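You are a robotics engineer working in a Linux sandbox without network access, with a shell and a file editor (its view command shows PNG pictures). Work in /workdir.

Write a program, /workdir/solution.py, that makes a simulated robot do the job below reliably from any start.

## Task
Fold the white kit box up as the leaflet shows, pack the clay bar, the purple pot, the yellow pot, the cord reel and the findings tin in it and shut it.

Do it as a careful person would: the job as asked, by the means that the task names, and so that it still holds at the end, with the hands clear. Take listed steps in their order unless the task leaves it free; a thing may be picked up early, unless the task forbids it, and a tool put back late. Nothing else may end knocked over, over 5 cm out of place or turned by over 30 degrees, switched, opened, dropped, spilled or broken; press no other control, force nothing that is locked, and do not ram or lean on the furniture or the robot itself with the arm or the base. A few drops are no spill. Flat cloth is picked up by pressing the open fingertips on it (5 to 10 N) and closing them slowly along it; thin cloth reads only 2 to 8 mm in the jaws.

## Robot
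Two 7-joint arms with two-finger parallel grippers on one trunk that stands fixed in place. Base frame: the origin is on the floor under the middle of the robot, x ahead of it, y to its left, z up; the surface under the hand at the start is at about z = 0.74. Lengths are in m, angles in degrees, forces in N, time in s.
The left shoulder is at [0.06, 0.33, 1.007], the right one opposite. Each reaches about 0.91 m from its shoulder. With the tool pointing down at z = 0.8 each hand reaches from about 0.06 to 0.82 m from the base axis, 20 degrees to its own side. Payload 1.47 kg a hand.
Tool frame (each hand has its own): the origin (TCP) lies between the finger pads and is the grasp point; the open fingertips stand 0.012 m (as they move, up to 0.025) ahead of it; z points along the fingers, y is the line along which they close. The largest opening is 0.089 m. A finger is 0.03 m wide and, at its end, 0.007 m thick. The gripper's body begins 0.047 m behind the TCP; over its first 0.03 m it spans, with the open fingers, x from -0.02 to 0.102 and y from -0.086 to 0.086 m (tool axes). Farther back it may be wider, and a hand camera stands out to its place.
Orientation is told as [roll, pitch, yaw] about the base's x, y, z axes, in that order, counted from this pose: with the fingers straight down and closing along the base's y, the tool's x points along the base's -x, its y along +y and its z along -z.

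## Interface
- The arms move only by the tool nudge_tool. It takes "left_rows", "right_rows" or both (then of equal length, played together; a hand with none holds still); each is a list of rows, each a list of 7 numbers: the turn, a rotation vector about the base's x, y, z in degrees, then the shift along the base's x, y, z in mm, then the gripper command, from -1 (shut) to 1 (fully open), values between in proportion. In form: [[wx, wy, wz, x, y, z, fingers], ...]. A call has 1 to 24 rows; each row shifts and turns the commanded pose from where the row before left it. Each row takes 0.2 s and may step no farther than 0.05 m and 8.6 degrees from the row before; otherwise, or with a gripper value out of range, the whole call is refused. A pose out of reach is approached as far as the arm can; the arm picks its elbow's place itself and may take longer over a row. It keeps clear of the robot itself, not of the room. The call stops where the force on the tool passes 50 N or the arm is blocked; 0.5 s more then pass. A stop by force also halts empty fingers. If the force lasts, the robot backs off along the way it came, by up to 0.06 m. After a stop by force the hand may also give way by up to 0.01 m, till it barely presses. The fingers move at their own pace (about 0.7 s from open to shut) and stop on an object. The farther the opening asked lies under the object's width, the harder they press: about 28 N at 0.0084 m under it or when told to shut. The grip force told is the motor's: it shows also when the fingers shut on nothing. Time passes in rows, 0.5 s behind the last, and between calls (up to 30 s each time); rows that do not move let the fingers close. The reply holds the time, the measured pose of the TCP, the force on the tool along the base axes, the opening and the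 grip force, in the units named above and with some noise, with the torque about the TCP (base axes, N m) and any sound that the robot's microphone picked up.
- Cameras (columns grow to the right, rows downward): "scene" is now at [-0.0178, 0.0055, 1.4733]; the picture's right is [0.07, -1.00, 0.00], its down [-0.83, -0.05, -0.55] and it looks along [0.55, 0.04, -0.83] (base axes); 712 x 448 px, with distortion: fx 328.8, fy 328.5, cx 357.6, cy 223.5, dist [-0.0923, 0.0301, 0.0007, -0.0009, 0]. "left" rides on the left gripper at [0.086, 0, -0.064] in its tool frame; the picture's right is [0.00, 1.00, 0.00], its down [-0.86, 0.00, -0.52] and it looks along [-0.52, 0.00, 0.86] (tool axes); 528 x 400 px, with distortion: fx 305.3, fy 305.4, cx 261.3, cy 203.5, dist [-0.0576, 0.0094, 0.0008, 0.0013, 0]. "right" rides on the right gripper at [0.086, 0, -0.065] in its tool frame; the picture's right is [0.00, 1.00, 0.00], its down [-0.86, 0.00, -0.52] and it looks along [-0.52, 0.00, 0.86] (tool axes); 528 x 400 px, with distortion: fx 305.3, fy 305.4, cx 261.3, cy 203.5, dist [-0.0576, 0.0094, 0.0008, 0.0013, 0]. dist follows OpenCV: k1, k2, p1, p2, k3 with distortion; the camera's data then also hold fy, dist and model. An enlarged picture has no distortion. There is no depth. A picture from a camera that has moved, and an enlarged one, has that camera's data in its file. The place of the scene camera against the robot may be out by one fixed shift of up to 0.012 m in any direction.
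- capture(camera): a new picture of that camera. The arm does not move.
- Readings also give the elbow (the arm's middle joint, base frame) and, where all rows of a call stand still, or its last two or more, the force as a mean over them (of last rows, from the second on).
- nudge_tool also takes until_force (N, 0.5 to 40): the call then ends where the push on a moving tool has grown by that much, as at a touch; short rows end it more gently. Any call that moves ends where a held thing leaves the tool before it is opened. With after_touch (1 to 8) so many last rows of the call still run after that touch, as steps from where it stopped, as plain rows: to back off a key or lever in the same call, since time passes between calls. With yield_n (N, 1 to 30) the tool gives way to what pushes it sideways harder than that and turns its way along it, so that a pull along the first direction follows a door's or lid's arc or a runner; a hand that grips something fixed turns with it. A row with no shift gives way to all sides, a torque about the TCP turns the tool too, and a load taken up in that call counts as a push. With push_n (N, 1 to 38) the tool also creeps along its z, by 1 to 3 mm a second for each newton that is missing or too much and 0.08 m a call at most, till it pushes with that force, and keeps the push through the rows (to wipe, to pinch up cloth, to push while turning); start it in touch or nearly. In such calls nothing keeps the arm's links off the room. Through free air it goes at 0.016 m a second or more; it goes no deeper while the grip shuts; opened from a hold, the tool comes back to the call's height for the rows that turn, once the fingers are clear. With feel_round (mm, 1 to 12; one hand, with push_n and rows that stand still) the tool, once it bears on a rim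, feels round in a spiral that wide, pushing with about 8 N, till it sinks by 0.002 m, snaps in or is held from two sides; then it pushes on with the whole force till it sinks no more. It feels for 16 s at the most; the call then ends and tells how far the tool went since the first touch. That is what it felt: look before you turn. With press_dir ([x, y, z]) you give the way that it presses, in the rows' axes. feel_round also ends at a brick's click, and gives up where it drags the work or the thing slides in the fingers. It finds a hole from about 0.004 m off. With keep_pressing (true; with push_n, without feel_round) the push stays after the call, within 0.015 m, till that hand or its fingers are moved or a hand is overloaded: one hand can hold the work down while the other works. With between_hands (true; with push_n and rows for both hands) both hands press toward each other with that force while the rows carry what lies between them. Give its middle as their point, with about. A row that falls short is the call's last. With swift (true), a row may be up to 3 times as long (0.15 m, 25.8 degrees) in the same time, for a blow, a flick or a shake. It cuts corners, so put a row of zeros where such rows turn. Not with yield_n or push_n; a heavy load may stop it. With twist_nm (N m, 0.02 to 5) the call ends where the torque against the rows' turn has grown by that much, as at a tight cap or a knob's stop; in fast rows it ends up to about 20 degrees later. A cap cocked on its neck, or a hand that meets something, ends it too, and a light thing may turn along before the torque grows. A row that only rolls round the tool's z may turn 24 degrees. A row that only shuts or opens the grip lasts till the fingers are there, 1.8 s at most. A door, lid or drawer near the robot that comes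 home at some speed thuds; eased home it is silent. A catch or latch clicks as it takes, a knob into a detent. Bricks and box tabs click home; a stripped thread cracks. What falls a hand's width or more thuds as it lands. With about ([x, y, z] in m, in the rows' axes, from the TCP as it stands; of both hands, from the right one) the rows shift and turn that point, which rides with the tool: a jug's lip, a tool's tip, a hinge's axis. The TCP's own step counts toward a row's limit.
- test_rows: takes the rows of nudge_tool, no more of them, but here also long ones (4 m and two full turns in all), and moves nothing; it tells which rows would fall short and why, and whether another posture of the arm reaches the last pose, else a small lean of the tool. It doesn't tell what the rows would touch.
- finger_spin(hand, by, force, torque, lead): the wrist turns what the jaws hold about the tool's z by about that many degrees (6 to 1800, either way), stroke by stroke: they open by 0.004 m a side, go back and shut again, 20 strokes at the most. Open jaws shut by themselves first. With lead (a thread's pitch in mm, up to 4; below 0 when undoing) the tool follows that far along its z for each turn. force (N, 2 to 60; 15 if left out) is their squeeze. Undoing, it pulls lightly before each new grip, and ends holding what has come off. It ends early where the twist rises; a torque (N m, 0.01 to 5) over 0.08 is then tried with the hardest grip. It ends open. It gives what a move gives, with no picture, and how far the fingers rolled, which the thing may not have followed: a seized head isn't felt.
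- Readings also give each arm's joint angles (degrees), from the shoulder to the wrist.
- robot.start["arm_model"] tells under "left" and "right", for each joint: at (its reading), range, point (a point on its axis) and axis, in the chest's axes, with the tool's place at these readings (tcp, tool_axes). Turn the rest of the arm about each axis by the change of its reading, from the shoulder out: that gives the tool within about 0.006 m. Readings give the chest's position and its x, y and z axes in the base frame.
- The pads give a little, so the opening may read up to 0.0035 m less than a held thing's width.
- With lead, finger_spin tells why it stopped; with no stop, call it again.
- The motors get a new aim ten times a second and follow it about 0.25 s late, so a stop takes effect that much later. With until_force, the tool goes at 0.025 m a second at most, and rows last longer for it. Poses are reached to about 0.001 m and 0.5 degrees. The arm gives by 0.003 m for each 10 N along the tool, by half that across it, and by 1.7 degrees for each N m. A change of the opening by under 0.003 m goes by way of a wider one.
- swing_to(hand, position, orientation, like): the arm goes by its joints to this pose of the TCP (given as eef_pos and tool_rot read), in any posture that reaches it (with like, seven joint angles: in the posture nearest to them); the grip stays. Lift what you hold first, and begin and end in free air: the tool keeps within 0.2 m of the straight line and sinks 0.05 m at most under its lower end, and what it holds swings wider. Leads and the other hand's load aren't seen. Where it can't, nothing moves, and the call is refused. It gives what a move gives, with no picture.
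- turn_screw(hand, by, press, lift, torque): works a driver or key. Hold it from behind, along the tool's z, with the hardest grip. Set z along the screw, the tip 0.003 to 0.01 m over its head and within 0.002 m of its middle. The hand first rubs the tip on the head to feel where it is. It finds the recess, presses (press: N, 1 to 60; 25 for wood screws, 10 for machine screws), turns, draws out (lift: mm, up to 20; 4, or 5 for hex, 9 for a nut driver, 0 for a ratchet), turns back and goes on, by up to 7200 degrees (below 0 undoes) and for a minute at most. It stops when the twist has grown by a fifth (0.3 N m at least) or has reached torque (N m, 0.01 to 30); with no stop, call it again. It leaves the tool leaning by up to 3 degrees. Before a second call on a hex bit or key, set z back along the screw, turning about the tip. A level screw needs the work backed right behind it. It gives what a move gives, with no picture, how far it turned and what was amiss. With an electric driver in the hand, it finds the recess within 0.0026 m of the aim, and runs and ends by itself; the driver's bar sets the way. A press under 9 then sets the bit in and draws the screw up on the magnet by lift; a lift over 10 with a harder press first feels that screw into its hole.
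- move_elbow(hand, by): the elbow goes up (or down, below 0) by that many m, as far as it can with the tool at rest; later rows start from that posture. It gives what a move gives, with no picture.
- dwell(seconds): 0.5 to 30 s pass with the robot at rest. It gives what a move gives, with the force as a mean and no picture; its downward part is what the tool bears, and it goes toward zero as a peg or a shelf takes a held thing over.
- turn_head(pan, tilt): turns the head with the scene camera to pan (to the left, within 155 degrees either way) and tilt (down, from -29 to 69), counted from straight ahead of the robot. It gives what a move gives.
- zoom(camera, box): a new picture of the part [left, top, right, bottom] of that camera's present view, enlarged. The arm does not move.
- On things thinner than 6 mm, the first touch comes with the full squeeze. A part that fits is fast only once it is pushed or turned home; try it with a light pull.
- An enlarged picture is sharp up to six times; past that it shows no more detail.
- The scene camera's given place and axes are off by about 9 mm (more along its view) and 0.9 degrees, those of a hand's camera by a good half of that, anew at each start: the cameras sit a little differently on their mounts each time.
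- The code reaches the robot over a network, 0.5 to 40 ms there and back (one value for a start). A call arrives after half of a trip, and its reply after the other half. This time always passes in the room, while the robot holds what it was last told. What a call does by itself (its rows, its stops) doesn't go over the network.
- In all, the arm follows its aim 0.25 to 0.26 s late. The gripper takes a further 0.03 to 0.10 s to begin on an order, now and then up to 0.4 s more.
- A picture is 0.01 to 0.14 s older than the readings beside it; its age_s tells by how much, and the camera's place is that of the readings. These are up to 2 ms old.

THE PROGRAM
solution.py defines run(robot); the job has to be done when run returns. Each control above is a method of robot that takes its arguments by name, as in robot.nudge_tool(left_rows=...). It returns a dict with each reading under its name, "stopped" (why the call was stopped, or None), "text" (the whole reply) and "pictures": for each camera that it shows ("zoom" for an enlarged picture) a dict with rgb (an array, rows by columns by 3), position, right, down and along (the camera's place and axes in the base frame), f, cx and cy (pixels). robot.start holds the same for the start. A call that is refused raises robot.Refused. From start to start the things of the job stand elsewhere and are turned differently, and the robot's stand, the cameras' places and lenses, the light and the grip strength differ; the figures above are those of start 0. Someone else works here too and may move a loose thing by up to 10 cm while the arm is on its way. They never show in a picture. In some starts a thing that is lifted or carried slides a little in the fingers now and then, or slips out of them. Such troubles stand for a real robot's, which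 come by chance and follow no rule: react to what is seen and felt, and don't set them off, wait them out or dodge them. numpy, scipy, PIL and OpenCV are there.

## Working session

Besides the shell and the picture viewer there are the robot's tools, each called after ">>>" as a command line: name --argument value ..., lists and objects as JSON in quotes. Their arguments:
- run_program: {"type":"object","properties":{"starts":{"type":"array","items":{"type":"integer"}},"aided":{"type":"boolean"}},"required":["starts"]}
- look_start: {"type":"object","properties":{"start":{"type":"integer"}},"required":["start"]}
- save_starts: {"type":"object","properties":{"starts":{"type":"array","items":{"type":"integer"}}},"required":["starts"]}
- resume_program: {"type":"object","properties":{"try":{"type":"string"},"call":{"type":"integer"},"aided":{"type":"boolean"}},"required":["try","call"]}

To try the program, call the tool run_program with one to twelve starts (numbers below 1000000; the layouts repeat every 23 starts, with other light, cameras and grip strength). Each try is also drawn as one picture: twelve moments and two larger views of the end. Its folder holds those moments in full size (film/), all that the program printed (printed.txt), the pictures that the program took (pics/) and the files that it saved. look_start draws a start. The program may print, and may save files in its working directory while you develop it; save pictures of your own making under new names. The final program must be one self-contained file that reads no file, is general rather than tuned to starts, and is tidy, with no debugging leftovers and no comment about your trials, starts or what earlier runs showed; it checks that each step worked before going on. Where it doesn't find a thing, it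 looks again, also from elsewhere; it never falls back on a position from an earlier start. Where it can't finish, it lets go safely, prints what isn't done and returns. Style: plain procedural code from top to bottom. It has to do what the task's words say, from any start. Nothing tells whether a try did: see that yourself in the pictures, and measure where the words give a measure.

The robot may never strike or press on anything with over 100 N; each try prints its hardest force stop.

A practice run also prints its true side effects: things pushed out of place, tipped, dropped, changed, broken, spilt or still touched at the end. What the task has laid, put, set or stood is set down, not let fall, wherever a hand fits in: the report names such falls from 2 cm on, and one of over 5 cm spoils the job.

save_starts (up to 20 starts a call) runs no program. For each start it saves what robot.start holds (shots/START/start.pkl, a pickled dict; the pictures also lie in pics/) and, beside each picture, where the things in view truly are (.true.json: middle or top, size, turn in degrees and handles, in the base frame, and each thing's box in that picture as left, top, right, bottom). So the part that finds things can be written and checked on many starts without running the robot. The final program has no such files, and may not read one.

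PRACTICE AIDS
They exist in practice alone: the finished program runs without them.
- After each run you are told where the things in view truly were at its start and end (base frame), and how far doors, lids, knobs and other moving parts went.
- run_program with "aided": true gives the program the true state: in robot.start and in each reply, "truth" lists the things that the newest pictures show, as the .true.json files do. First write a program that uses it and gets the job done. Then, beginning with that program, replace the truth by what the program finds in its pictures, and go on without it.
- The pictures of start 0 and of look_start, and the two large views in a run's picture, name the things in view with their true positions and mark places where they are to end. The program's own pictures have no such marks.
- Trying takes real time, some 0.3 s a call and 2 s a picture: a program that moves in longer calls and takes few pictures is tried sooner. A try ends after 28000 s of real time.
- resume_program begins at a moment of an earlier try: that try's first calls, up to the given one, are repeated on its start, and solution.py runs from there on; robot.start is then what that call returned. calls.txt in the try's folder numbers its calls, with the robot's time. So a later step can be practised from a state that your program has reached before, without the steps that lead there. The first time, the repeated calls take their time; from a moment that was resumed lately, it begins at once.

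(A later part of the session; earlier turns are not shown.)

```bash
cd /workdir; cat src/p1.py src/p2.py
```

```text
"""Fold the kit box, pack the five things in it and shut it.

Lengths are in mm, angles in degrees, forces in N. Unless a name says "world", places are in the box's frame:
the origin is on the table under the middle of the box's floor, x runs toward the lid and y to the left.
A hand's place is that of its fingertips. Its turn is (azimuth of its camera, lean toward +x, lean toward +y).
"""
from contextlib import suppress

import cv2
import numpy as np
from scipy.optimize import least_squares
from scipy.spatial.transform import Rotation

UP = np.array([0.0, 0.0, 1.0])
TOOL_DOWN = np.diag([-1.0, 1.0, -1.0])
SIGN = {"left": 1, "right": -1}
OTHER = {"left": "right", "right": "left"}
ELBOW_UP = [0, -20, 10, 115, 0, 85, 10]
WRIST_REACH = 625

S = {}  # the robot, its last readings and all that has been found out so far


# ---------------------------------------------------------------- geometry

def sind(angle):
    return np.sin(np.radians(angle))


def cosd(angle):
    return np.cos(np.radians(angle))


def bearing(v):
    return np.degrees(np.arctan2(v[1], v[0]))


def wrapped(angle):
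    return (angle + 180) % 360 - 180


def rotation(vector):
    return Rotation.from_rotvec(np.radians(vector)).as_matrix()


def about_z(angle):
    c, s = cosd(angle), sind(angle)
    return np.array([[c, -s, 0], [s, c, 0], [0, 0, 1]])


def to_world(points, box=None):
    x, y, yaw = S["box"] if box is None else box
    return np.asarray(points, float) @ about_z(yaw).T + (x, y, S["table"])


def to_box(points, box=None):
    x, y, yaw = S["box"] if box is None else box
    return (np.asarray(points, float) - (x, y, S["table"])) @ about_z(yaw)


def world_way(vector):
    return (about_z(S["box"][2]) @ np.asarray(vector, float)).tolist()


def tool_axes(turn):
    return rotation([-turn[2], turn[1], 0]) @ about_z(turn[0] - 180) @ TOOL_DOWN


def tool_turn(axes):
    back = -axes[:, 2]
    lean = back[:2] / (np.hypot(*back[:2]) + 1e-12) * np.degrees(np.arccos(min(back[2], 1)))
    return np.array([bearing(rotation([lean[1], -lean[0], 0]) @ axes[:, 0]), *lean])


def tip_ahead(grip):
    return np.interp(grip, [-1, -0.5, 0, 0.5, 1], [24, 23.3, 21.5, 17.5, 11])


def shoulder(hand, box=None):
    """The hand's shoulder in the frame of the box, or of each of several poses of it."""
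    x, y, yaw = np.transpose(S["box"] if box is None else box)
    x, y = 60 - x, 330 * SIGN[hand] - y
    return np.stack([x * cosd(yaw) + y * sind(yaw), y * cosd(yaw) - x * sind(yaw), 0 * x + 1007 - S["table"]], -1)


def stretch(hand, place, turn, box=None):
    """How much farther from the shoulder the wrist would be than is comfortable."""
    along = tool_axes(turn)[:, 2]
    arm = shoulder(hand, box) - (np.asarray(place, float) - 271 * along)
    return np.hypot(arm @ along, np.linalg.norm(np.cross(arm, along), axis=-1) - 76) - WRIST_REACH


def within_reach(hand, place, turn):
    """The turn, leant toward the shoulder as far as the place demands."""
    turn = np.array(turn, float)
    home = (shoulder(hand) - place)[:2]
    for _ in range(80):
        if stretch(hand, place, turn) <= 0 or np.linalg.norm(turn[1:]) > 47:
            break
        turn[1:] += home / np.linalg.norm(home)
    return turn


# ---------------------------------------------------------------- moving

def opening(hand):
    return S["now"][hand + "_width"] * 1000


def world_tool(hand):
    """The tool's origin and axes in the world."""
    axes = Rotation.from_euler("xyz", S["now"][hand + "_tool_rot"], degrees=True).as_matrix() @ TOOL_DOWN
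    return np.array(S["now"][hand + "_eef_pos"]) * 1000, axes


def tip(hand):
    origin, axes = world_tool(hand)
    return to_box(origin + axes[:, 2] * tip_ahead(opening(hand) / 44.5 - 1))


def turn_of(hand):
    return tool_turn(about_z(-S["box"][2]) @ world_tool(hand)[1])


def lowest_corner(hand):
    """How far a corner of the shut, leaning fingers lies under the middle of their tips."""
    return abs(world_tool(hand)[1][2, :2]) @ (15.5, 6.2)


def force(hand):
    return about_z(-S["box"][2]) @ S["now"][hand + "_contact_force"]


def pause(seconds):
    S["now"] = S["robot"].dwell(seconds=seconds)


def play(rows, **options):
    """Play rows for one or both hands. Tells whether they ended at a touch."""
    if "press_dir" in options:
        options["press_dir"] = world_way(options["press_dir"])
    for first in range(0, len(next(iter(rows.values()))), 24):
        part = {hand + "_rows": [world_way(row[:3]) + world_way(row[3:6]) + [float(row[6])]
                                 for row in rows[hand][first:first + 24]] for hand in rows}
        reply = S["now"] = S["robot"].nudge_tool(**part, **options)
        S["clicks"] += reply["text"].count("click")
        if reply["stopped"] and "as much as was asked" in reply["stopped"]:
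            return True
        if reply["stopped"]:
            raise RuntimeError(reply["stopped"])
        if "out of reach" in reply["text"]:
            raise RuntimeError("a place was out of reach")
    return False


def shift(hand, way, rows=1, grip=None, **options):
    """Shift the hand from where it was last told to be."""
    if grip is not None:
        S["grip"][hand] = grip
    return play({hand: [[0, 0, 0, *np.divide(way, rows), S["grip"][hand]]] * rows}, **options)


def move(hand, *path, grip=None, step=40, **options):
    """Move through places (x, y, z), each of which may be followed by a turn. The camera never passes the arm."""
    if grip is not None:
        S["grip"][hand] = grip
    grip = S["grip"][hand]
    place, turn = tip(hand), turn_of(hand)
    home = bearing(shoulder(hand) - place)
    turn[0] = home + (turn[0] - home) % 360
    ahead, axes = tip_ahead(opening(hand) / 44.5 - 1), tool_axes(turn)
    origin = place - axes[:, 2] * ahead
    rows = []
    for point in path:
        goal = np.array(point[:3], float)
        aim = within_reach(hand, goal, point[3:] if len(point) > 3 else turn)
        home += wrapped(bearing(shoulder(hand) - goal) - home)
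        aim[0] = home + (aim[0] - home) % 360
        swing = np.linalg.norm(aim - turn)
        length = np.linalg.norm(goal - place) + abs(tip_ahead(grip) - ahead) / 2 + 4
        count = int(np.ceil(max(length / step, swing / 8)))
        for part in np.arange(1, count + 1) / count:
            new_axes = tool_axes(turn + (aim - turn) * part)
            new_origin = place + (goal - place) * part - new_axes[:, 2] * (ahead + (tip_ahead(grip) - ahead) * part)
            spin = Rotation.from_matrix(new_axes @ axes.T).as_rotvec(degrees=True)
            rows.append([*spin, *(new_origin - origin), grip])
            origin, axes = new_origin, new_axes
        place, turn, ahead = goal, aim, tip_ahead(grip)
    return play({hand: rows}, **options)


def wandering(hand):
    """How far the elbow has turned sideways, out of the upright plane of the arm."""
    joints = S["now"][hand + "_joint angles"]
    return abs(joints[0] - joints[2])


def right_the_elbow(hand):
    joints = np.array(S["now"][hand + "_joint angles"])
    joints[[0, 2]] = (joints[0] + joints[2]) / 2
    with suppress(S["robot"].Refused):
        S["now"] = S["robot"].swing_to(hand=hand, position=S["now"][hand + "_eef_pos"],
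                                       orientation=S["now"][hand + "_tool_rot"], like=joints.tolist())


def travel(hand, place, turn, grip=-1, height=85):
    """Go up, across and down to a place. An elbow that has wandered sideways is first brought back."""
    x, y, z = tip(hand)
    above = (x, y, max(z, height))
    across = (place[0], place[1], max(place[2], height))
    wandered = wandering(hand) > 32
    if z < height - 5 and (wandered or grip != S["grip"][hand]):
        move(hand, above)
    if wandered:
        right_the_elbow(hand)
    move(hand, above, above, (*across, *turn), across, place, grip=grip)


def park(hand, aside=0):
    """Raise a hand in front of its shoulder, where it hides nothing and leaves room for the other one."""
    place = to_box((545, 300 * SIGN[hand] + aside, 1080))
    if np.linalg.norm(tip(hand) - place) > 30:
        cross_to(hand, (*place, -S["box"][2], 0, 0))
    if wandering(hand) > 20:
        right_the_elbow(hand)


def park_both():
    for hand in sorted(SIGN, key=lambda hand: SIGN[hand] * world_tool(hand)[0][1]):
        park(hand)


def make_way(hand):
    """Park the other hand. If the box lies to the right, the right hand goes out as far for the left one."""
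    park(OTHER[hand], aside=min(S["box"][1], 0) if hand == "left" else 0)


def stand_by(hand):
    """Wait beside the box, out of the head's line of sight and so far out that the elbow stays over the shoulder."""
    place = S["box"][:2] + about_z(bearing(S["box"]))[:2, 1] * 215 * SIGN[hand]
    while hand == "right" and np.linalg.norm(place - (60, -330)) < 430:
        place *= 1.02
    travel(hand, to_box((*place, S["table"] + 170)), (-S["box"][2], 0, 0), height=110)


def raise_arms():
    """Bring both arms high over the table, with their elbows up."""
    for hand, s in SIGN.items():
        x, y, z = tip(hand)
        move(hand, (x, y, z + 20), (max(x, 430), s * min(s * y, 290), 370), grip=-1)
    for hand, s in SIGN.items():
        S["now"] = S["robot"].swing_to(hand=hand, position=[0.43, 0.3 * s, 1.12], orientation=[0, 0, 180],
                                       like=ELBOW_UP)


# ---------------------------------------------------------------- the card

def mirrored(half):
    return half + [(x, -y) for x, y in reversed(half)]


def ring(outline, spacing=20):
    corners = np.array(outline, float)
    return np.concatenate([np.linspace(a, b, int(np.linalg.norm(b - a) / spacing) + 1, endpoint=False)
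                           for a, b in zip(corners, np.roll(corners, -1, 0))])


def cut_card():
    """Each panel as it lies flat: what it hangs on, a point of its crease, the way out from there, its outline."""
    panels = {
        "floor": (None, (0, 0), (1, 0), mirrored([(-76.6, 89), (76.6, 89)])),
        "front": ("floor", (-76.6, 0), (-1, 0), mirrored([(-125.8, 90.5), (-76.6, 90.5)])),
        "rim": ("front", (-125.8, 0), (-1, 0), mirrored([(-132.6, 86), (-125.8, 86)])),
        "inner": ("rim", (-132.6, 0), (-1, 0), mirrored([(-179.5, 31), (-182.5, 33), (-182.5, 65), (-179.5, 67),
                                                         (-179.5, 83.3), (-132.6, 86)])),
        "back": ("floor", (76.6, 0), (1, 0), mirrored([(76.6, 89.5), (125.8, 89.5)])),
        "lid": ("back", (125.8, 0), (1, 0), mirrored([(125.8, 84.5), (268, 84.5)])),
        "flap": ("lid", (268, 0), (1, 0), mirrored([(268, 80), (308, 69)])),
    }
    for side, s in SIGN.items():
        for name, parent, crease, way, outline in (
                ("side", "floor", (0, 89), (0, s), [(-73.3, 89), (-73.3, 138.2), (73.3, 138.2), (73.3, 89)]),
                ("front ear", side + " side", (-73.3, 0), (-1, 0),
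                 [(-73.3, 92), (-133, 92), (-133, 126.5), (-113, 136.5), (-73.3, 136.5)]),
                ("back ear", side + " side", (73.3, 0), (1, 0),
                 [(73.3, 92), (129.5, 92), (129.5, 126.5), (109.5, 136.5), (73.3, 136.5)]),
                ("wing", "lid", (0, 84.5), (0, s),
                 [(131.5, 84.5), (137, 98.5), (148.5, 109.5), (161, 118), (178, 125.7), (246, 125.7), (263, 84.5)])):
            panels[side + " " + name] = (parent, (crease[0], s * crease[1]), way, [(x, s * y) for x, y in outline])
    return panels


PANELS = cut_card()


def inside(outline, points):
    """Which of the points lie within the outline."""
    x, y = points[..., 0], points[..., 1]
    odd = np.zeros(x.shape, bool)
    for (x0, y0), (x1, y1) in zip(outline, outline[1:] + outline[:1]):
        if y0 != y1:
            odd ^= ((y0 > y) != (y1 > y)) & (x < x0 + (y - y0) * (x1 - x0) / (y1 - y0))
    return odd


def edge_marks(name):
    """Points along a flat panel's cut edges, and the way out of the card at each."""
    outline = PANELS[name][3]
    points, ways = [], []
    for a, b in zip(np.array(outline), np.roll(outline, -1, 0)):
        length = np.linalg.norm(b - a)
        out = np.array([b[1] - a[1], a[0] - b[0]]) / length
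        if inside(outline, (a + b) / 2 + out / 2):
            out = -out
        for along in np.arange(2 + (length - 4) % 4 / 2, length - 1.9, 4):
            point = a + (b - a) * along / length
            if not any(inside(other[3], point + out / 2) for other in PANELS.values()):
                points.append([*point, 0])
                ways.append([*out, 0])
    return np.array(points).reshape(-1, 3), np.array(ways).reshape(-1, 3)


MARKS = {name: edge_marks(name) for name in PANELS}
BROW = np.linspace((-125.7, -78, 0), (-125.7, 78, 0), 40)  # the crease that shows as an edge once the rim is on top


def panel_frames(folds):
    """For each panel, the turn and shift that take it from flat to folded."""
    frames = {}
    for name, (parent, crease, way, _) in PANELS.items():
        axes, origin = frames.get(parent, (np.eye(3), np.zeros(3)))
        fold = rotation(np.array([way[1], -way[0], 0]) * folds[name])
        pivot = np.array([*crease, 1.5])
        frames[name] = (axes @ fold, origin + axes @ (pivot - fold @ pivot))
    return frames


# ---------------------------------------------------------------- pictures

def arm_shapes():
    """Both arms as rods (one end, the other, radius) in the world."""
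    rods = []
    for hand in SIGN:
        origin, axes = world_tool(hand)
        x, y, z = axes.T
        wide = opening(hand) / 2
        elbow, root = np.array(S["now"][hand + "_elbow"]) * 1000, to_world(shoulder(hand))
        rods += [(hand, origin + 22 * z + s * wide * y, origin - 30 * z + s * wide * y, 22) for s in (1, -1)]
        rods += [(hand, origin - 45 * z - (25 + wide) * y, origin - 45 * z + (25 + wide) * y, 32),
                 (hand, origin - 70 * z, origin - 70 * z + 85 * x, 35), (hand, origin - 90 * z, origin - 260 * z, 68),
                 (None, origin - 270 * z, elbow, 95), (None, elbow, root, 80), (None, root, root + 90 * UP, 125)]
    return rods


def as_view(picture, camera):
    rods = [rod[1:] for rod in arm_shapes() if rod[0] != camera]
    if camera in SIGN:
        rods += [rod[1:] for rod in arm_shapes() if rod[0] == camera][:2]
    return {"camera": camera, "rgb": np.asarray(picture["rgb"], np.float32), "arms": rods,
            "origin": np.array(picture["position"]) * 1000,
            "axes": np.array([picture["right"], picture["down"], picture["along"]]).T,
            "focus": np.array([picture["f"], picture.get("fy", picture["f"])]),
            "middle": np.array([picture["cx"], picture["cy"]]), "lens": picture.get("dist", [0] * 5)}


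def capture(camera):
    return as_view(S["robot"].capture(camera=camera)["pictures"][camera], camera)


def zoom(world_points):
    """An enlarged picture from the head that takes in these points."""
    pixels = project(S["overview"], world_points)
    height, width = S["overview"]["rgb"].shape[:2]
    low, high = pixels.min(0), pixels.max(0)
    half = np.array([width, height]) / 2 * np.clip(np.max((high - low) / (width, height)), 1 / 6, 1)
    middle = np.clip((low + high) / 2, half, (width, height) - half)
    box = [int(v) for v in (*(middle - half), *(middle + half))]
    return as_view(S["robot"].zoom(camera="scene", box=box)["pictures"]["zoom"], "scene")


def eye(view):
    """The camera's place and axes in the world, corrected for how it sits on its mount."""
    error = S["mount"][view["camera"]]
    return view["origin"] + view["axes"] @ error[:3], view["axes"] @ rotation(error[3:])


def project(view, world_points):
    origin, axes = eye(view)
    local = (world_points - origin) @ axes
    x, y = (np.clip(local[..., k] / np.maximum(local[..., 2], 1), -1.6, 1.6) for k in (0, 1))
    k1, k2, p1, p2, k3 = view["lens"]
    r2 = x * x + y * y
    scale = 1 + r2 * (k1 + r2 * (k2 + r2 * k3))
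    bent = np.stack([x * scale + 2 * p1 * x * y + p2 * (r2 + 2 * x * x),
                     y * scale + 2 * p2 * x * y + p1 * (r2 + 2 * y * y)], -1)
    return bent * view["focus"] + view["middle"]


def sample(image, pixels):
    u, v = pixels[..., 0].astype(np.float32), pixels[..., 1].astype(np.float32)
    return cv2.remap(image, u, v, cv2.INTER_LINEAR, borderMode=cv2.BORDER_REPLICATE)


def in_sight(view, world_points):
    """Which points are in the picture and not behind an arm."""
    origin = eye(view)[0]
    pixels = project(view, world_points)
    free = np.all((pixels > 4) & (pixels < np.array(view["rgb"].shape[1::-1]) - 5), -1)
    rays = world_points - origin
    rays = rays / np.linalg.norm(rays, axis=-1, keepdims=True)
    for a, b, radius in view["arms"]:
        for part in np.linspace(0, 1, int(2 * np.linalg.norm(b - a) / radius) + 2):
            ball = a + (b - a) * part - origin
            along = np.maximum(rays @ ball, 0)
            free &= ball @ ball - along ** 2 > radius ** 2
    return free


def level_grid(centre, half, size, height):
    """World points on a level square, x along the columns and y along the rows."""
    steps = np.arange(-round(half / size), round(half / size) + 1) * size
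    x, y = np.meshgrid(centre[0] + steps, centre[1] + steps)
    return np.stack([x, y, np.full(x.shape, S["table"] + height)], -1)


def from_above(view, grid):
    """The picture laid onto a level grid."""
    pixels = project(view, grid)
    middle = len(grid) // 2
    blur = 0.4 * np.linalg.norm(pixels[middle, middle + 1] - pixels[middle, middle])
    return sample(cv2.GaussianBlur(view["rgb"], (0, 0), max(blur, 0.3)), pixels)


# ---------------------------------------------------------------- seeing the box

def card_edges(view, names, box, folds):
    """Where the camera sees these panels' cut edges: each a point, one 1 mm to its darker side and one 1 mm on.

    A panel that lies shows its outline against the table. One that stands shows the dark band of the cut itself.
    """
    frames = panel_frames(folds)
    camera = to_box(eye(view)[0], box)
    marks = []
    for name in names:
        axes, origin = frames[name]
        points, ways = MARKS[name]
        borders = [(points + 3 * UP, ways, ways)]
        if axes[2, 2] < 0.9:
            toward = (camera - origin) @ axes - points
            shown = np.sum(ways * toward, 1) > 0.3 * np.linalg.norm(toward, axis=1)
            borders = [(points[shown], ways[shown], UP), (points[shown] + 3 * UP, ways[shown], -UP)]
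        if axes[2, 2] < -0.5 and name == "rim":
            out = np.tile([1.0, 0, 0], (len(BROW), 1))
            borders = [(BROW, out, out)]
        for at, out, dark in borders:
            marks += list(np.stack([at, at + dark, at + np.cross(UP, out), at + 3 * out], 1) @ axes.T + origin)
    marks = np.array(marks).reshape(-1, 4, 3)
    points = marks[:, 0]
    rays = (camera - points) / np.linalg.norm(camera - points, axis=1, keepdims=True)
    seen = in_sight(view, to_world(points, box))
    for name, (axes, origin) in frames.items():
        start, way = (points - origin) @ axes, rays @ axes
        far = (1.5 - start[:, 2]) / np.where(abs(way[:, 2]) < 1e-6, 1e-6, way[:, 2])
        seen &= ~((far > 1) & inside(PANELS[name][3], start + way * far[:, None]))
        beside = (marks[:, 3] - origin) @ axes
        seen &= ~((abs(beside[:, 2] - 1.5) < 2.5) & inside(PANELS[name][3], beside))
    return marks[seen, :3]


def find_edges(view, world_marks, span):
    """Near each mark, where the picture falls from light to dark: that pixel, mm per pixel outward, the contrast."""
    pixels = project(view, world_marks)
    along = pixels[:, 2] - pixels[:, 0]
    along /= np.linalg.norm(along, axis=1, keepdims=True)
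    out = along[:, ::-1] * (1, -1)
    out *= np.where(np.sum(out * (pixels[:, 1] - pixels[:, 0]), 1, keepdims=True) < 0, -1, 1)
    scale = view["focus"][0] / np.linalg.norm(world_marks[:, 0] - eye(view)[0], axis=1, keepdims=True)
    offsets = np.arange(-span - 2.5, span + 2.6, 0.25)
    line = pixels[:, :1] + (out * scale)[:, None] * offsets[:, None]
    blue = np.ascontiguousarray(view["rgb"][..., 2])
    profile = sum(sample(blue, line + (along * scale * k)[:, None]) for k in (-1.3, 0, 1.3)) / 3
    profile = cv2.GaussianBlur(profile, (9, 1), 1.5)
    fall = (profile[:, :-8] - profile[:, 8:])[:, 5:-5]
    fall = fall / (np.maximum(profile[:, :-8], profile[:, 8:])[:, 5:-5].max(1, keepdims=True) + 20)
    offsets = offsets[9:-9]
    peak = np.argmax((fall * (1 - 0.4 * (offsets / span) ** 2))[:, 1:-1], 1) + 1
    before, at, after = (fall[np.arange(len(fall)), peak + k] for k in (-1, 0, 1))
    found = offsets[peak] + np.clip(0.125 * (after - before) / np.maximum(2 * at - before - after, 1e-6), -0.25, 0.25)
    return pixels[:, 0] + out * scale * found[:, None], out / scale, at


def match_edges(view, names, box, span):
    marks = card_edges(view, names, box, S["folds"])
    if len(marks) < 10:
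        raise RuntimeError("the box is hidden")
    pixels, out, contrast = find_edges(view, to_world(marks, box), span)
    clear = contrast > 0.08
    return marks[clear, 0], pixels[clear], out[clear]


def misfit(view, match, box):
    points, pixels, out = match
    return np.sum((project(view, to_world(points, box)) - pixels) * out, 1)


def fit_box(view, names, box, spans):
    """The box's pose laid onto the picture's edges, and the share of them that agree, in the worse of its two axes."""
    start = np.array(box, float)
    for span in spans:
        match = match_edges(view, names, box, span)
        box = least_squares(lambda pose: np.r_[misfit(view, match, pose), 0.1 * (pose - start)], box,
                            loss="cauchy", f_scale=span / 5).x
    marks = card_edges(view, names, box, S["folds"])
    agree = find_edges(view, to_world(marks, box), 2)[2] > 0.08
    along = (marks[:, 2] - marks[:, 0])[:, :2] ** 2
    return box, np.min((agree @ along + 3) / (along.sum(0) + 4))


def slopes(image):
    return np.stack(np.gradient(cv2.GaussianBlur(image, (0, 0), 1.2))[::-1], -1)


def search_box(view, centre, reach, yaws, size):
    """How well the box's outline can explain the picture within reach of a centre, and the pose that does so."""
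    grid = level_grid(centre, reach + 400, size, 3)
    slope = slopes(np.log(from_above(view, grid) + 12) @ (-0.7, 0, 1))
    slope *= in_sight(view, grid)[..., None] / (np.linalg.norm(slope, axis=-1, keepdims=True) + 0.04)
    camera, half = eye(view)[0], round(400 / size)
    outlines = [np.insert(np.array(PANELS[name][3]), 2, 1.5, 1) @ axes.T + origin
                for name, (axes, origin) in panel_frames(S["folds"]).items()]
    best = (-1, None)
    for yaw in yaws:
        shape = np.zeros((2 * half + 1,) * 2, np.uint8)
        for outline in outlines:
            rays = to_world(outline, (*centre[:2], yaw)) - camera
            flat = (camera + rays * (grid[0, 0, 2] - camera[2]) / rays[:, 2:])[:, :2] - centre[:2]
            cv2.fillPoly(shape, [np.int32(16 * (flat / size + half))], 1, shift=4)
        inward = slopes(np.float32(shape))
        scores = cv2.matchTemplate(np.float32(slope), inward / np.linalg.norm(inward, axis=-1).sum(), cv2.TM_CCORR)
        _, score, _, (column, row) = cv2.minMaxLoc(scores)
        if score > best[0]:
            best = (score, np.array([*grid[row + half, column + half, :2], yaw]))
    return best


def box_points():
    """Points along all edges and creases of the box as it is folded now."""
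    rings = {name: ring(panel[3], 8) for name, panel in PANELS.items()}
    return np.concatenate([np.c_[rings[name], np.full(len(rings[name]), 1.5)] @ axes.T + origin
                           for name, (axes, origin) in panel_frames(S["folds"]).items()])


def box_picture(margin=25):
    points = to_world(box_points())
    return zoom(np.concatenate([points + margin * way for way in np.r_[np.eye(3), -np.eye(3)]]))


def family(name):
    """A panel and all that hang on it."""
    return [name] + [member for child in PANELS if PANELS[child][0] == name for member in family(child)]


def measure_fold(view, name, angles, names, **others):
    """Find the angle of a panel's crease at which the named panels' edges fit the picture best. Gives that fit."""
    def fit(angle):
        marks = to_world(card_edges(view, names, S["box"], {**S["folds"], **others, name: angle}))
        if len(marks) < 3:
            return 0
        pixels, out, contrast = find_edges(view, marks, 2.5)
        error = np.sum((project(view, marks[:, 0]) - pixels) * out, 1)
        return np.sum(np.clip(contrast, 0, 0.25) * np.exp(-0.5 * error ** 2)) / (len(marks) + 10)

    rough = max(angles, key=fit)
    S["folds"][name] = max(rough + np.arange(-2, 2.1, 0.5), key=fit)
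    return fit(S["folds"][name])


def look():
    """Find the box again by its steady panels, near where it was or else farther off. Gives the picture."""
    view = box_picture()
    box, share = fit_box(view, S["steady"], S["box"], (7, 4, 2))
    if share < 0.72:
        view = box_picture(130)
        rough = search_box(view, S["box"], 130, S["box"][2] + np.arange(-45, 46, 3), 4)[1]
        for back in (0, 12, 24, -12):
            other, other_share = fit_box(view, S["steady"], (*to_world((-back, 0, 0), rough)[:2], rough[2]), (7, 4, 2))
            if other_share > share + 0.05:
                box, share = other, other_share
    if share < 0.5:
        raise RuntimeError("the box was lost from sight")
    S["box"] = box
    return view


def calibrate(views):
    """Find the flat card's pose and how each camera sits on its mount. Gives the pose that each picture shows."""
    def misfits(guess):
        S["box"] = guess[:3]
        S["mount"].update(zip(S["mount"], guess[3:].reshape(-1, 6)))
        belief = guess[3:].reshape(-1, 6) / (20, 20, 20, 2, 2, 2)
        return np.concatenate([misfit(view, match, S["box"]) for view, match in zip(views, matches)] + list(belief))

    poses = [search_box(view, S["box"], 55, S["box"][2] + np.arange(-5, 5.1, 1), 2.5)[1] for view in views]
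    guess = np.r_[S["box"], np.zeros(18)]
    for spans in ((10, 7), (7, 4), (5, 3), (5, 3, 2)):
        matches = [match_edges(view, PANELS, fit_box(view, PANELS, pose, spans)[0], spans[-1])
                   for view, pose in zip(views, poses)]
        guess = least_squares(misfits, guess, loss="soft_l1", x_scale="jac").x
        misfits(guess)
        poses = [S["box"]] * len(views)
    return np.array([fit_box(view, PANELS, S["box"], (7, 4, 2))[0] for view in views])


def find_box():
    """Look round for the flat card, feel how high the table is and fix the card's pose from several sides."""
    S["mount"] = {camera: np.zeros(6) for camera in ("scene", *SIGN)}
    for pan, tilt in ((-5, 52), (-45, 50), (35, 50), (-5, 35)):
        S["now"] = S["robot"].turn_head(pan=pan, tilt=tilt)
        score, S["box"] = search_box(capture("scene"), np.array([550, 9.0 * pan]), 400, range(-180, 180, 4), 5)
        if score > 0.35:
            break
    else:
        raise RuntimeError("the flat box was not found")
    S["now"] = S["robot"].turn_head(pan=bearing(S["box"]) - 8, tilt=52)
    park("right")
    S["overview"] = capture("scene")
    views = [box_picture(50)]
    for hand in SIGN:
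        make_way(hand)
        for ahead, aside, swing in ((-70, 0, 90), (90, 0, 90), (10, -30, -90)):
            place = about_z(bearing(S["box"]) - S["box"][2]) @ (ahead, aside * SIGN[hand], 210)
            travel(hand, place, (swing * -SIGN[hand] - S["box"][2], 0, 0), grip=1)
            pause(0.5)
            views.append(capture(hand))
        if hand == min(SIGN, key=lambda hand: stretch(hand, (0, 0, 0), (0, 0, 0))):
            travel(hand, (0, 0, 25), (0, 0, 0))
            if not shift(hand, (0, 0, -45), 20, until_force=3):
                raise RuntimeError("the table was not felt")
            S["table"] += tip(hand)[2] - lowest_corner(hand) - 3.2
        park(hand)
    views.append(box_picture(50))
    poses = calibrate(views)
    if np.abs(poses - S["box"]).max() > 6 or min(fit_box(views[k], PANELS, S["box"], (2,))[1] for k in (0, -1)) < 0.6:
        raise RuntimeError("the pictures of the flat box do not agree")
```

```bash
cd /workdir; cat src/p3.py src/p4.py
```

```text
# ---------------------------------------------------------------- seeing the things

WOOD, CARD = (165, 128, 78), (115, 110, 92)
THINGS = {  # length, width, height; size of the patch on top; colours of patch, top and side (None: a mirror)
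    "clay bar": ((70, 28, 22), (44, 27), (190, 178, 152), (190, 160, 92), (105, 82, 42)),
    "purple pot": ((39, 39, 25), (33, 33), (102, 76, 135), (42, 32, 32), (52, 38, 55)),
    "yellow pot": ((39, 39, 25), (33, 33), (205, 158, 28), (45, 35, 22), (80, 60, 25)),
    "cord reel": ((40, 40, 24), (30, 30), (58, 110, 68), (175, 152, 105), (22, 48, 26)),
    "findings tin": ((44, 44, 20), (35, 35), (178, 165, 148), (190, 183, 165), None),
}
LOOKALIKE = {"clay bar": "findings tin", "findings tin": "clay bar"}


def tones(rgb):
    """Brightness and two hues, in which light and colour cast are mere offsets."""
    red, green, blue = np.moveaxis(np.log(np.asarray(rgb, np.float32) + 20), -1, 0)
    return np.stack([0.7 * green, 2.5 * (red - green), 1.5 * (blue - green)], -1).astype(np.float32)


def likeness(name, yaw, slant, ground, size):
    """How a thing looks on a level grid at the height of its top, seen at a slant, and how much each cell counts."""
    (length, width, height), patch, patch_colour, top_colour, side_colour = THINGS[name]
    steps = np.arange(-round((length / 2 + 9) / size), round((length / 2 + 9) / size) + 1) * size
    grid = np.stack(np.meshgrid(steps, steps), -1)

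    def outside(middle, extent):
        local = abs((grid - middle) @ about_z(yaw)[:2, :2])
        if length == width:
            return np.linalg.norm(local, axis=-1) - extent[0] / 2
        return np.max(local - np.divide(extent, 2), -1)

    image = np.zeros((*grid.shape[:2], 3)) + ground
    side_colour = side_colour or np.multiply(ground, 0.6)
    layers = [(slant * drop, (length, width), side_colour) for drop in np.linspace(height, 0, 8)]
    for middle, extent, colour in layers + [(0, (length, width), top_colour), (0, patch, patch_colour)]:
        image += (colour - image) * np.clip(0.5 - outside(middle, extent) / size, 0, 1)[..., None]
    weight = np.clip(1.5 - outside(0, (length, width)) / 4.5, 0, 1)
    return tones(cv2.GaussianBlur(image, (0, 0), 0.8)), np.float32(weight / weight.sum())


def thing_scores(view, name, centre, reach, size):
    """Over a level grid round a world point: how well the thing fits at each place, and at which yaw."""
    length, width, height = THINGS[name][0]
    ground, floor = (CARD, 3) if in_tray(centre) else (WOOD, 0)
    rim = round((length / 2 + 9) / size)
    grid = level_grid(centre, (round(reach / size) + rim) * size, size, floor + height)
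    image = tones(cv2.GaussianBlur(from_above(view, grid), (0, 0), 0.6))
    grid = grid[rim:-rim, rim:-rim]
    ray = eye(view)[0] - grid[len(grid) // 2, len(grid) // 2]
    yaws = np.arange(0, 180, 4 * size) if length != width else np.zeros(1)
    scores = []
    for yaw in yaws:
        shape, weight = likeness(name, yaw, ray[:2] / (ray[2] + height), ground, size)
        shape -= np.tensordot(weight, shape, 2)
        strength = np.sum(weight[..., None] * shape ** 2)
        spread = np.sum(cv2.filter2D(image ** 2, -1, weight) - cv2.filter2D(image, -1, weight) ** 2, -1)
        overlap = cv2.matchTemplate(image, weight[..., None] * shape, cv2.TM_CCORR)
        scores.append(overlap / np.sqrt(strength * np.maximum(spread[rim:-rim, rim:-rim], 0.4 * strength)))
    return grid, np.max(scores, 0) * in_sight(view, grid), yaws[np.argmax(scores, 0)]


def spot(view, name, centre, reach, size):
    """The thing's best place and yaw in the world within reach of a point, and how well it fits there."""
    grid, scores, yaws = thing_scores(view, name, centre, reach, size)
    if name in LOOKALIKE and reach > 15:
        rival = thing_scores(view, LOOKALIKE[name], centre, reach, size)[1].astype(np.float32)
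        scores *= scores > cv2.dilate(rival, np.ones((round(40 / size) | 1,) * 2))
    best = np.unravel_index(np.argmax(scores), scores.shape)
    return np.array([*grid[best][:2], yaws[best]]), scores[best]


def in_tray(world_point):
    return S["folds"]["front"] > 80 and np.all(abs(to_box((*world_point[:2], 0))[:2]) < (75, 88))


def see_thing(name, centre, reach, view=None, sure=0.66):
    """Look closely for a thing near a world point. Tells whether it is there."""
    view = view or zoom(level_grid(centre, reach + 45, reach + 45, 12).reshape(-1, 3))
    place, score = spot(view, name, centre, reach, 2)
    if score > sure:
        S["things"][name] = spot(view, name, place, 4, 0.8)[0]
    return score > sure


def see_from_head(name):
    """Look for a thing where it last was, then in the tray, then all over the table."""
    if name in S["things"] and see_thing(name, S["things"][name], 60):
        return True
    if in_tray(S["box"]) and see_thing(name, S["box"], 75):
        return True
    place, score = spot(capture("scene"), name, S["box"][:2] + (130, -80), 460, 3)
    return score > 0.45 and see_thing(name, place, 30)


def see_from_hand(name, x, y, azimuth):
    """Look for a thing from over a place, with a hand's camera that stands toward an azimuth and looks back."""
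    hand = min(SIGN, key=lambda hand: stretch(hand, (x, y, 0), (0, 0, 0)))
    if charted("ledge", to_world((x, y, 0))) < -120 or stretch(hand, (x, y, 0), (0, 0, 0)) > 130:
        return False
    make_way(hand)
    S["grip"][hand] = 1
    cross_to(hand, (x, y, 160, azimuth, 0, 0))
    pause(0.5)
    view = capture(hand)
    park(hand)
    place, score = spot(view, name, to_world((x - 60 * cosd(azimuth), y - 60 * sind(azimuth), 0)), 170, 3)
    return score > 0.45 and see_thing(name, place, 20, view)


def find_thing(name):
    """Look with the head, and then with the hands: where it last was, under and behind the lid, in the tray."""
    lookouts = [(170, -190, -90), (350, 0, 0), (170, 190, 90), (0, 0, 0), (400, -220, 0), (400, 160, 0), (-60, -190, 0)]
    if name in S["things"]:
        lookouts.insert(0, (*base_of(name)[:2] + (40, 0), 0))
    if not see_from_head(name) and not any(see_from_hand(name, *lookout) for lookout in lookouts):
        raise RuntimeError(f"the {name} was not found")


def distance_to(cells):
    return 4 * cv2.distanceTransform(np.uint8(cells == 0), cv2.DIST_L2, 5)


def chart_table(view):
    """Map the way to the table's edge and to whatever else stands on it, how high that may rise and what it hides."""
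    grid = level_grid(S["box"][:2] + (60, -40), 560, 4, 0)
    tone = tones(from_above(view, grid))
    local, seen = to_box(grid), in_sight(view, grid)
    card = np.any([inside(panel[3], local) for panel in PANELS.values()], 0)
    from_card = distance_to(card)
    round_card = tone[(from_card > 12) & (from_card < 60) & seen]
    wood = np.median(round_card[round_card[:, 0] > np.median(round_card[:, 0])], 0)
    white = np.median(tone[card & seen], 0)
    woody = (tone[..., 1:] - white[1:]) @ (wood - white)[1:] / np.sum((wood - white)[1:] ** 2)
    bare = np.uint8(seen & (woody > 0.55) & (tone[..., 0] > wood[0] - 0.45))
    bare = cv2.morphologyEx(bare, cv2.MORPH_OPEN, np.ones((2, 2))) > 0
    parts = cv2.connectedComponents(np.uint8(bare | (from_card < 12)))[1]
    top = np.zeros(bare.shape, np.uint8)
    cv2.fillConvexPoly(top, cv2.convexHull(cv2.findNonZero(np.uint8(bare & (parts == np.median(parts[card]))))), 1)
    ledge = distance_to(top == 0) - distance_to(top)
    known = from_card < 12
    for name, height in ((name, height) for name in S["things"] for height in (0, 25)):
        known |= gap_to(name, grid + (eye(view)[0] - grid) * height / (eye(view)[0][2] - S["table"])) < 14
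    pale = (tone[..., 0] > wood[0] - 0.2) & (woody < 0.4)
    clutter = seen & ~bare & ~known & ((ledge > 20) | (ledge > -80) & pale)
    room = distance_to(cv2.morphologyEx(np.uint8(clutter), cv2.MORPH_OPEN, np.ones((4, 4))))
    free = bare | known
    S["chart"] = {"corner": grid[0, 0, :2], "eye": eye(view)[0], "ledge": ledge, "room": room,
                  "rise": 1.5 * (distance_to(free) - room), "open": distance_to(~free) - distance_to(free)}


def charted(kind, world_points):
    chart = S["chart"][kind]
    cells = np.clip(np.round((world_points[..., :2] - S["chart"]["corner"]) / 4).astype(int), 0, len(chart) - 1)
    return chart[cells[..., 1], cells[..., 0]]


def headroom(world_points):
    """How clear points in the air are of the table's clutter: by being high enough or in front of bare table."""
    if "chart" not in S:
        return np.full(len(world_points), np.inf)
    head, height = S["chart"]["eye"], world_points[:, 2] - S["table"]
    nearer = np.maximum(1 - height / (head[2] - S["table"]), 0.1)
    behind = head + (world_points - head) / nearer[:, None]
    return np.maximum((height - charted("rise", world_points)) / 1.8, 0.7 * nearer * charted("open", behind))


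def gap_to(name, world_points):
    """How far the points are from a thing's outline."""
    (length, width, _), (x, y, yaw) = THINGS[name][0], S["things"][name]
    local = abs((world_points[..., :2] - (x, y)) @ about_z(yaw)[:2, :2])
    if length == width:
        return np.linalg.norm(local, axis=-1) - length / 2
    return np.linalg.norm(np.maximum(local - (length / 2, width / 2), 0), axis=-1)


def survey():
    for name in THINGS:
        see_from_head(name)
    chart_table(capture("scene"))


# ---------------------------------------------------------------- placing the box

# For each stage: the card's outline, where fingertips come down beside it, what has to lie on the table,
# the right wrist's place nearest to the robot, and the farthest places, each with the hands that may go there.
STAGES = {
    "tray": {
        "outline": ring(mirrored([(-182, 84), (-133, 86), (-133, 137), (129, 137), (132, 88), (176, 126), (247, 126),
                                  (268, 82), (308, 69)])),
        "fingers": mirrored([(-205, 0), (-190, 0), (-120, 132), (-8, 156), (8, 156), (120, 132)]),
        "resting": mirrored([(-165, 50), (-90, 100), (90, 100)]),
        "wrist": (-275, 0, 0),
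        "needs": [[("left", (50, 15, 3), (0, 15, 0))], [("left", (74, 0, 55), (0, 0, 0))],
                  [("left", (120, 78, 11), (0, 0, 15))], [("right", (120, -78, 11), (0, 0, -15))],
                  [("right", (0, -60, 3), (0, 0, 0))], [("right", (-40, -20, 40), (90, 0, -15))]]},
    "lid": {
        "outline": ring(mirrored([(-79, 91), (126, 90), (176, 126), (247, 126), (268, 82), (308, 69)])),
        "fingers": mirrored([(-110, 0), (200, 144), (220, 144), (325, 30)]),
        "resting": mirrored([(-62, 72), (62, 72), (205, 50)]),
        "wrist": (-73, 0, 0),
        "needs": [[("left", (325, 25, 50), (-90, 0, 10)), ("right", (325, -25, 50), (90, 0, -10))],
                  [("left", (205, 40, 3), (0, 0, 0))], [("right", (205, -40, 3), (0, 0, 0))],
                  [("right", (210, -82, 70), (0, 15, 0))], [("right", (260, 0, 90), (90, 0, -10))]]},
}
SPINE = [(x, 0) for x in range(0, 181, 30)]


def laid_at(points, boxes):
    """Points of the box's frame in the world, for each of several poses."""
    x, y = np.array(points, float).T
    c, s = cosd(boxes[:, 2:]), sind(boxes[:, 2:])
    return np.stack([boxes[:, :1] + c * x - s * y, boxes[:, 1:2] + s * x + c * y], -1)


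def swept(stage, boxes):
    """The outline on its way to each of the poses."""
    return np.concatenate([laid_at(stage["outline"], S["box"] + (boxes - S["box"]) * part)
                           for part in (0.25, 0.5, 0.75, 1)], 1)


def crowding(name, stage, boxes):
    """How deep a thing would reach into the room that the box and the fingers need at each pose."""
    return np.maximum(np.max(6 - gap_to(name, swept(stage, boxes)), 1),
                      np.max(21 - gap_to(name, laid_at(stage["fingers"], boxes)), 1)).clip(0)


def hemmed_in(name):
    """Whether a thing lies so close to the box that the fingers cannot take it."""
    near = gap_to(name, laid_at(SPINE, S["box"][None])).min() < 130
    return near and not in_tray(S["things"][name]) and plan_grip(name)[1] < 3


def best_pose(stage, movable, stuck):
    """Where the box should lie: on the table, within both hands' reach, clear of all else and not far off."""
    x, y, yaw = S["box"]
    boxes = np.stack(np.meshgrid(x + np.arange(-260, 61, 10), y + np.arange(-200, 101, 10),
                                 yaw + np.arange(-60, 61, 4), indexing="ij"), -1).reshape(-1, 3)
    cost = 0.04 * np.linalg.norm((boxes - S["box"]) * (1, 1, 2), axis=1) + 3 * np.any(boxes != S["box"], 1)
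    cost += 1.5 * (bearing(boxes.T).clip(max=0) - boxes[:, 2]).clip(0) + 0.8 * (boxes[:, 2] - 22).clip(0)
    cost += (240 - np.linalg.norm((shoulder("right", boxes) - stage["wrist"])[:, :2], axis=1)).clip(0)
    cost += 3 * np.max(14 - charted("ledge", laid_at(stage["resting"], boxes)), 1).clip(0)
    for ways in stage["needs"]:
        cost += np.min([stretch(*way, boxes) for way in ways], 0).clip(0)
    for name in stuck:
        cost += 3 * np.max(150 - gap_to(name, laid_at(SPINE, boxes)), 1).clip(0)
    good = np.argsort(cost)[:3000]
    boxes, cost = boxes[good], cost[good]
    cost += 10 * np.max(15 - charted("room", swept(stage, boxes)), 1).clip(0)
    cost += 3 * np.max(45 - charted("room", laid_at(stage["fingers"], boxes)), 1).clip(0)
    for name in movable:
        depth = crowding(name, stage, boxes)
        cost += np.minimum(3 * depth, 25 + 0.2 * depth)
    return boxes[np.argmin(cost)]


def slide_box(goal):
    """Take the box by a wall that stands and draw it to a pose."""
    hand, place, turn = "right", np.array([-73.0, 0, 25]), (90, 0, 0)
    if S["stage"] == "tray":
        lean = 90 - S["folds"]["left side"]
        hand, place, turn = "left", np.array([0, 89 + 24 * sind(lean), 24 * cosd(lean)]), (0, 0, lean)
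    back = -tool_axes(turn)[:, 2]
    travel(hand, place + 45 * back, turn, grip=-0.1, height=110)
    look()
    if np.linalg.norm(tip(hand) - place - 45 * back) > 15:
        raise RuntimeError("the box has moved")
    move(hand, (*(place + 45 * back), *turn), place, step=15)
    shift(hand, (0, 0, 0), grip=-0.85 if S["stage"] == "lid" else -1)
    held, turn = tip(hand), turn_of(hand)
    path = []
    for pose in np.linspace(S["box"], goal, 5)[1:]:
        spin = pose[2] - S["box"][2]
        path.append((*to_box(to_world(held, pose)), turn[0] + spin, *(about_z(spin)[:2, :2] @ turn[1:])))
    move(hand, *path, step=15)
    S["box"] = goal.copy()
    shift(hand, (0, 0, 0), grip=-0.1)
    shift(hand, 60 * back, 3)
    stand_by(hand)
    look()


def place_box(stage):
    """Bring the box to a good pose for a stage of the work. Things in its way are stood aside first."""
    S.update(stage=stage, placed=None)
    for name in set(THINGS) - set(S["packed"]):
        see_from_head(name)
    loose = [name for name in S["things"] if name not in S["packed"] and not in_tray(S["things"][name])]
    stuck = [name for name in loose if hemmed_in(name)]
    movable = [name for name in loose if name not in stuck]
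    goal = best_pose(STAGES[stage], movable, stuck)
    for name in movable:
        if crowding(name, STAGES[stage], goal[None]) > 2:
            pick_up(name)
            stand_aside(goal)
    if np.linalg.norm((goal - S["box"]) * (1, 1, 3)) > 9:
        slide_box(goal)
    if np.linalg.norm((goal - S["box"]) * (1, 1, 3)) > 20:
        raise RuntimeError("the box did not slide into reach")
    S["placed"] = goal
```

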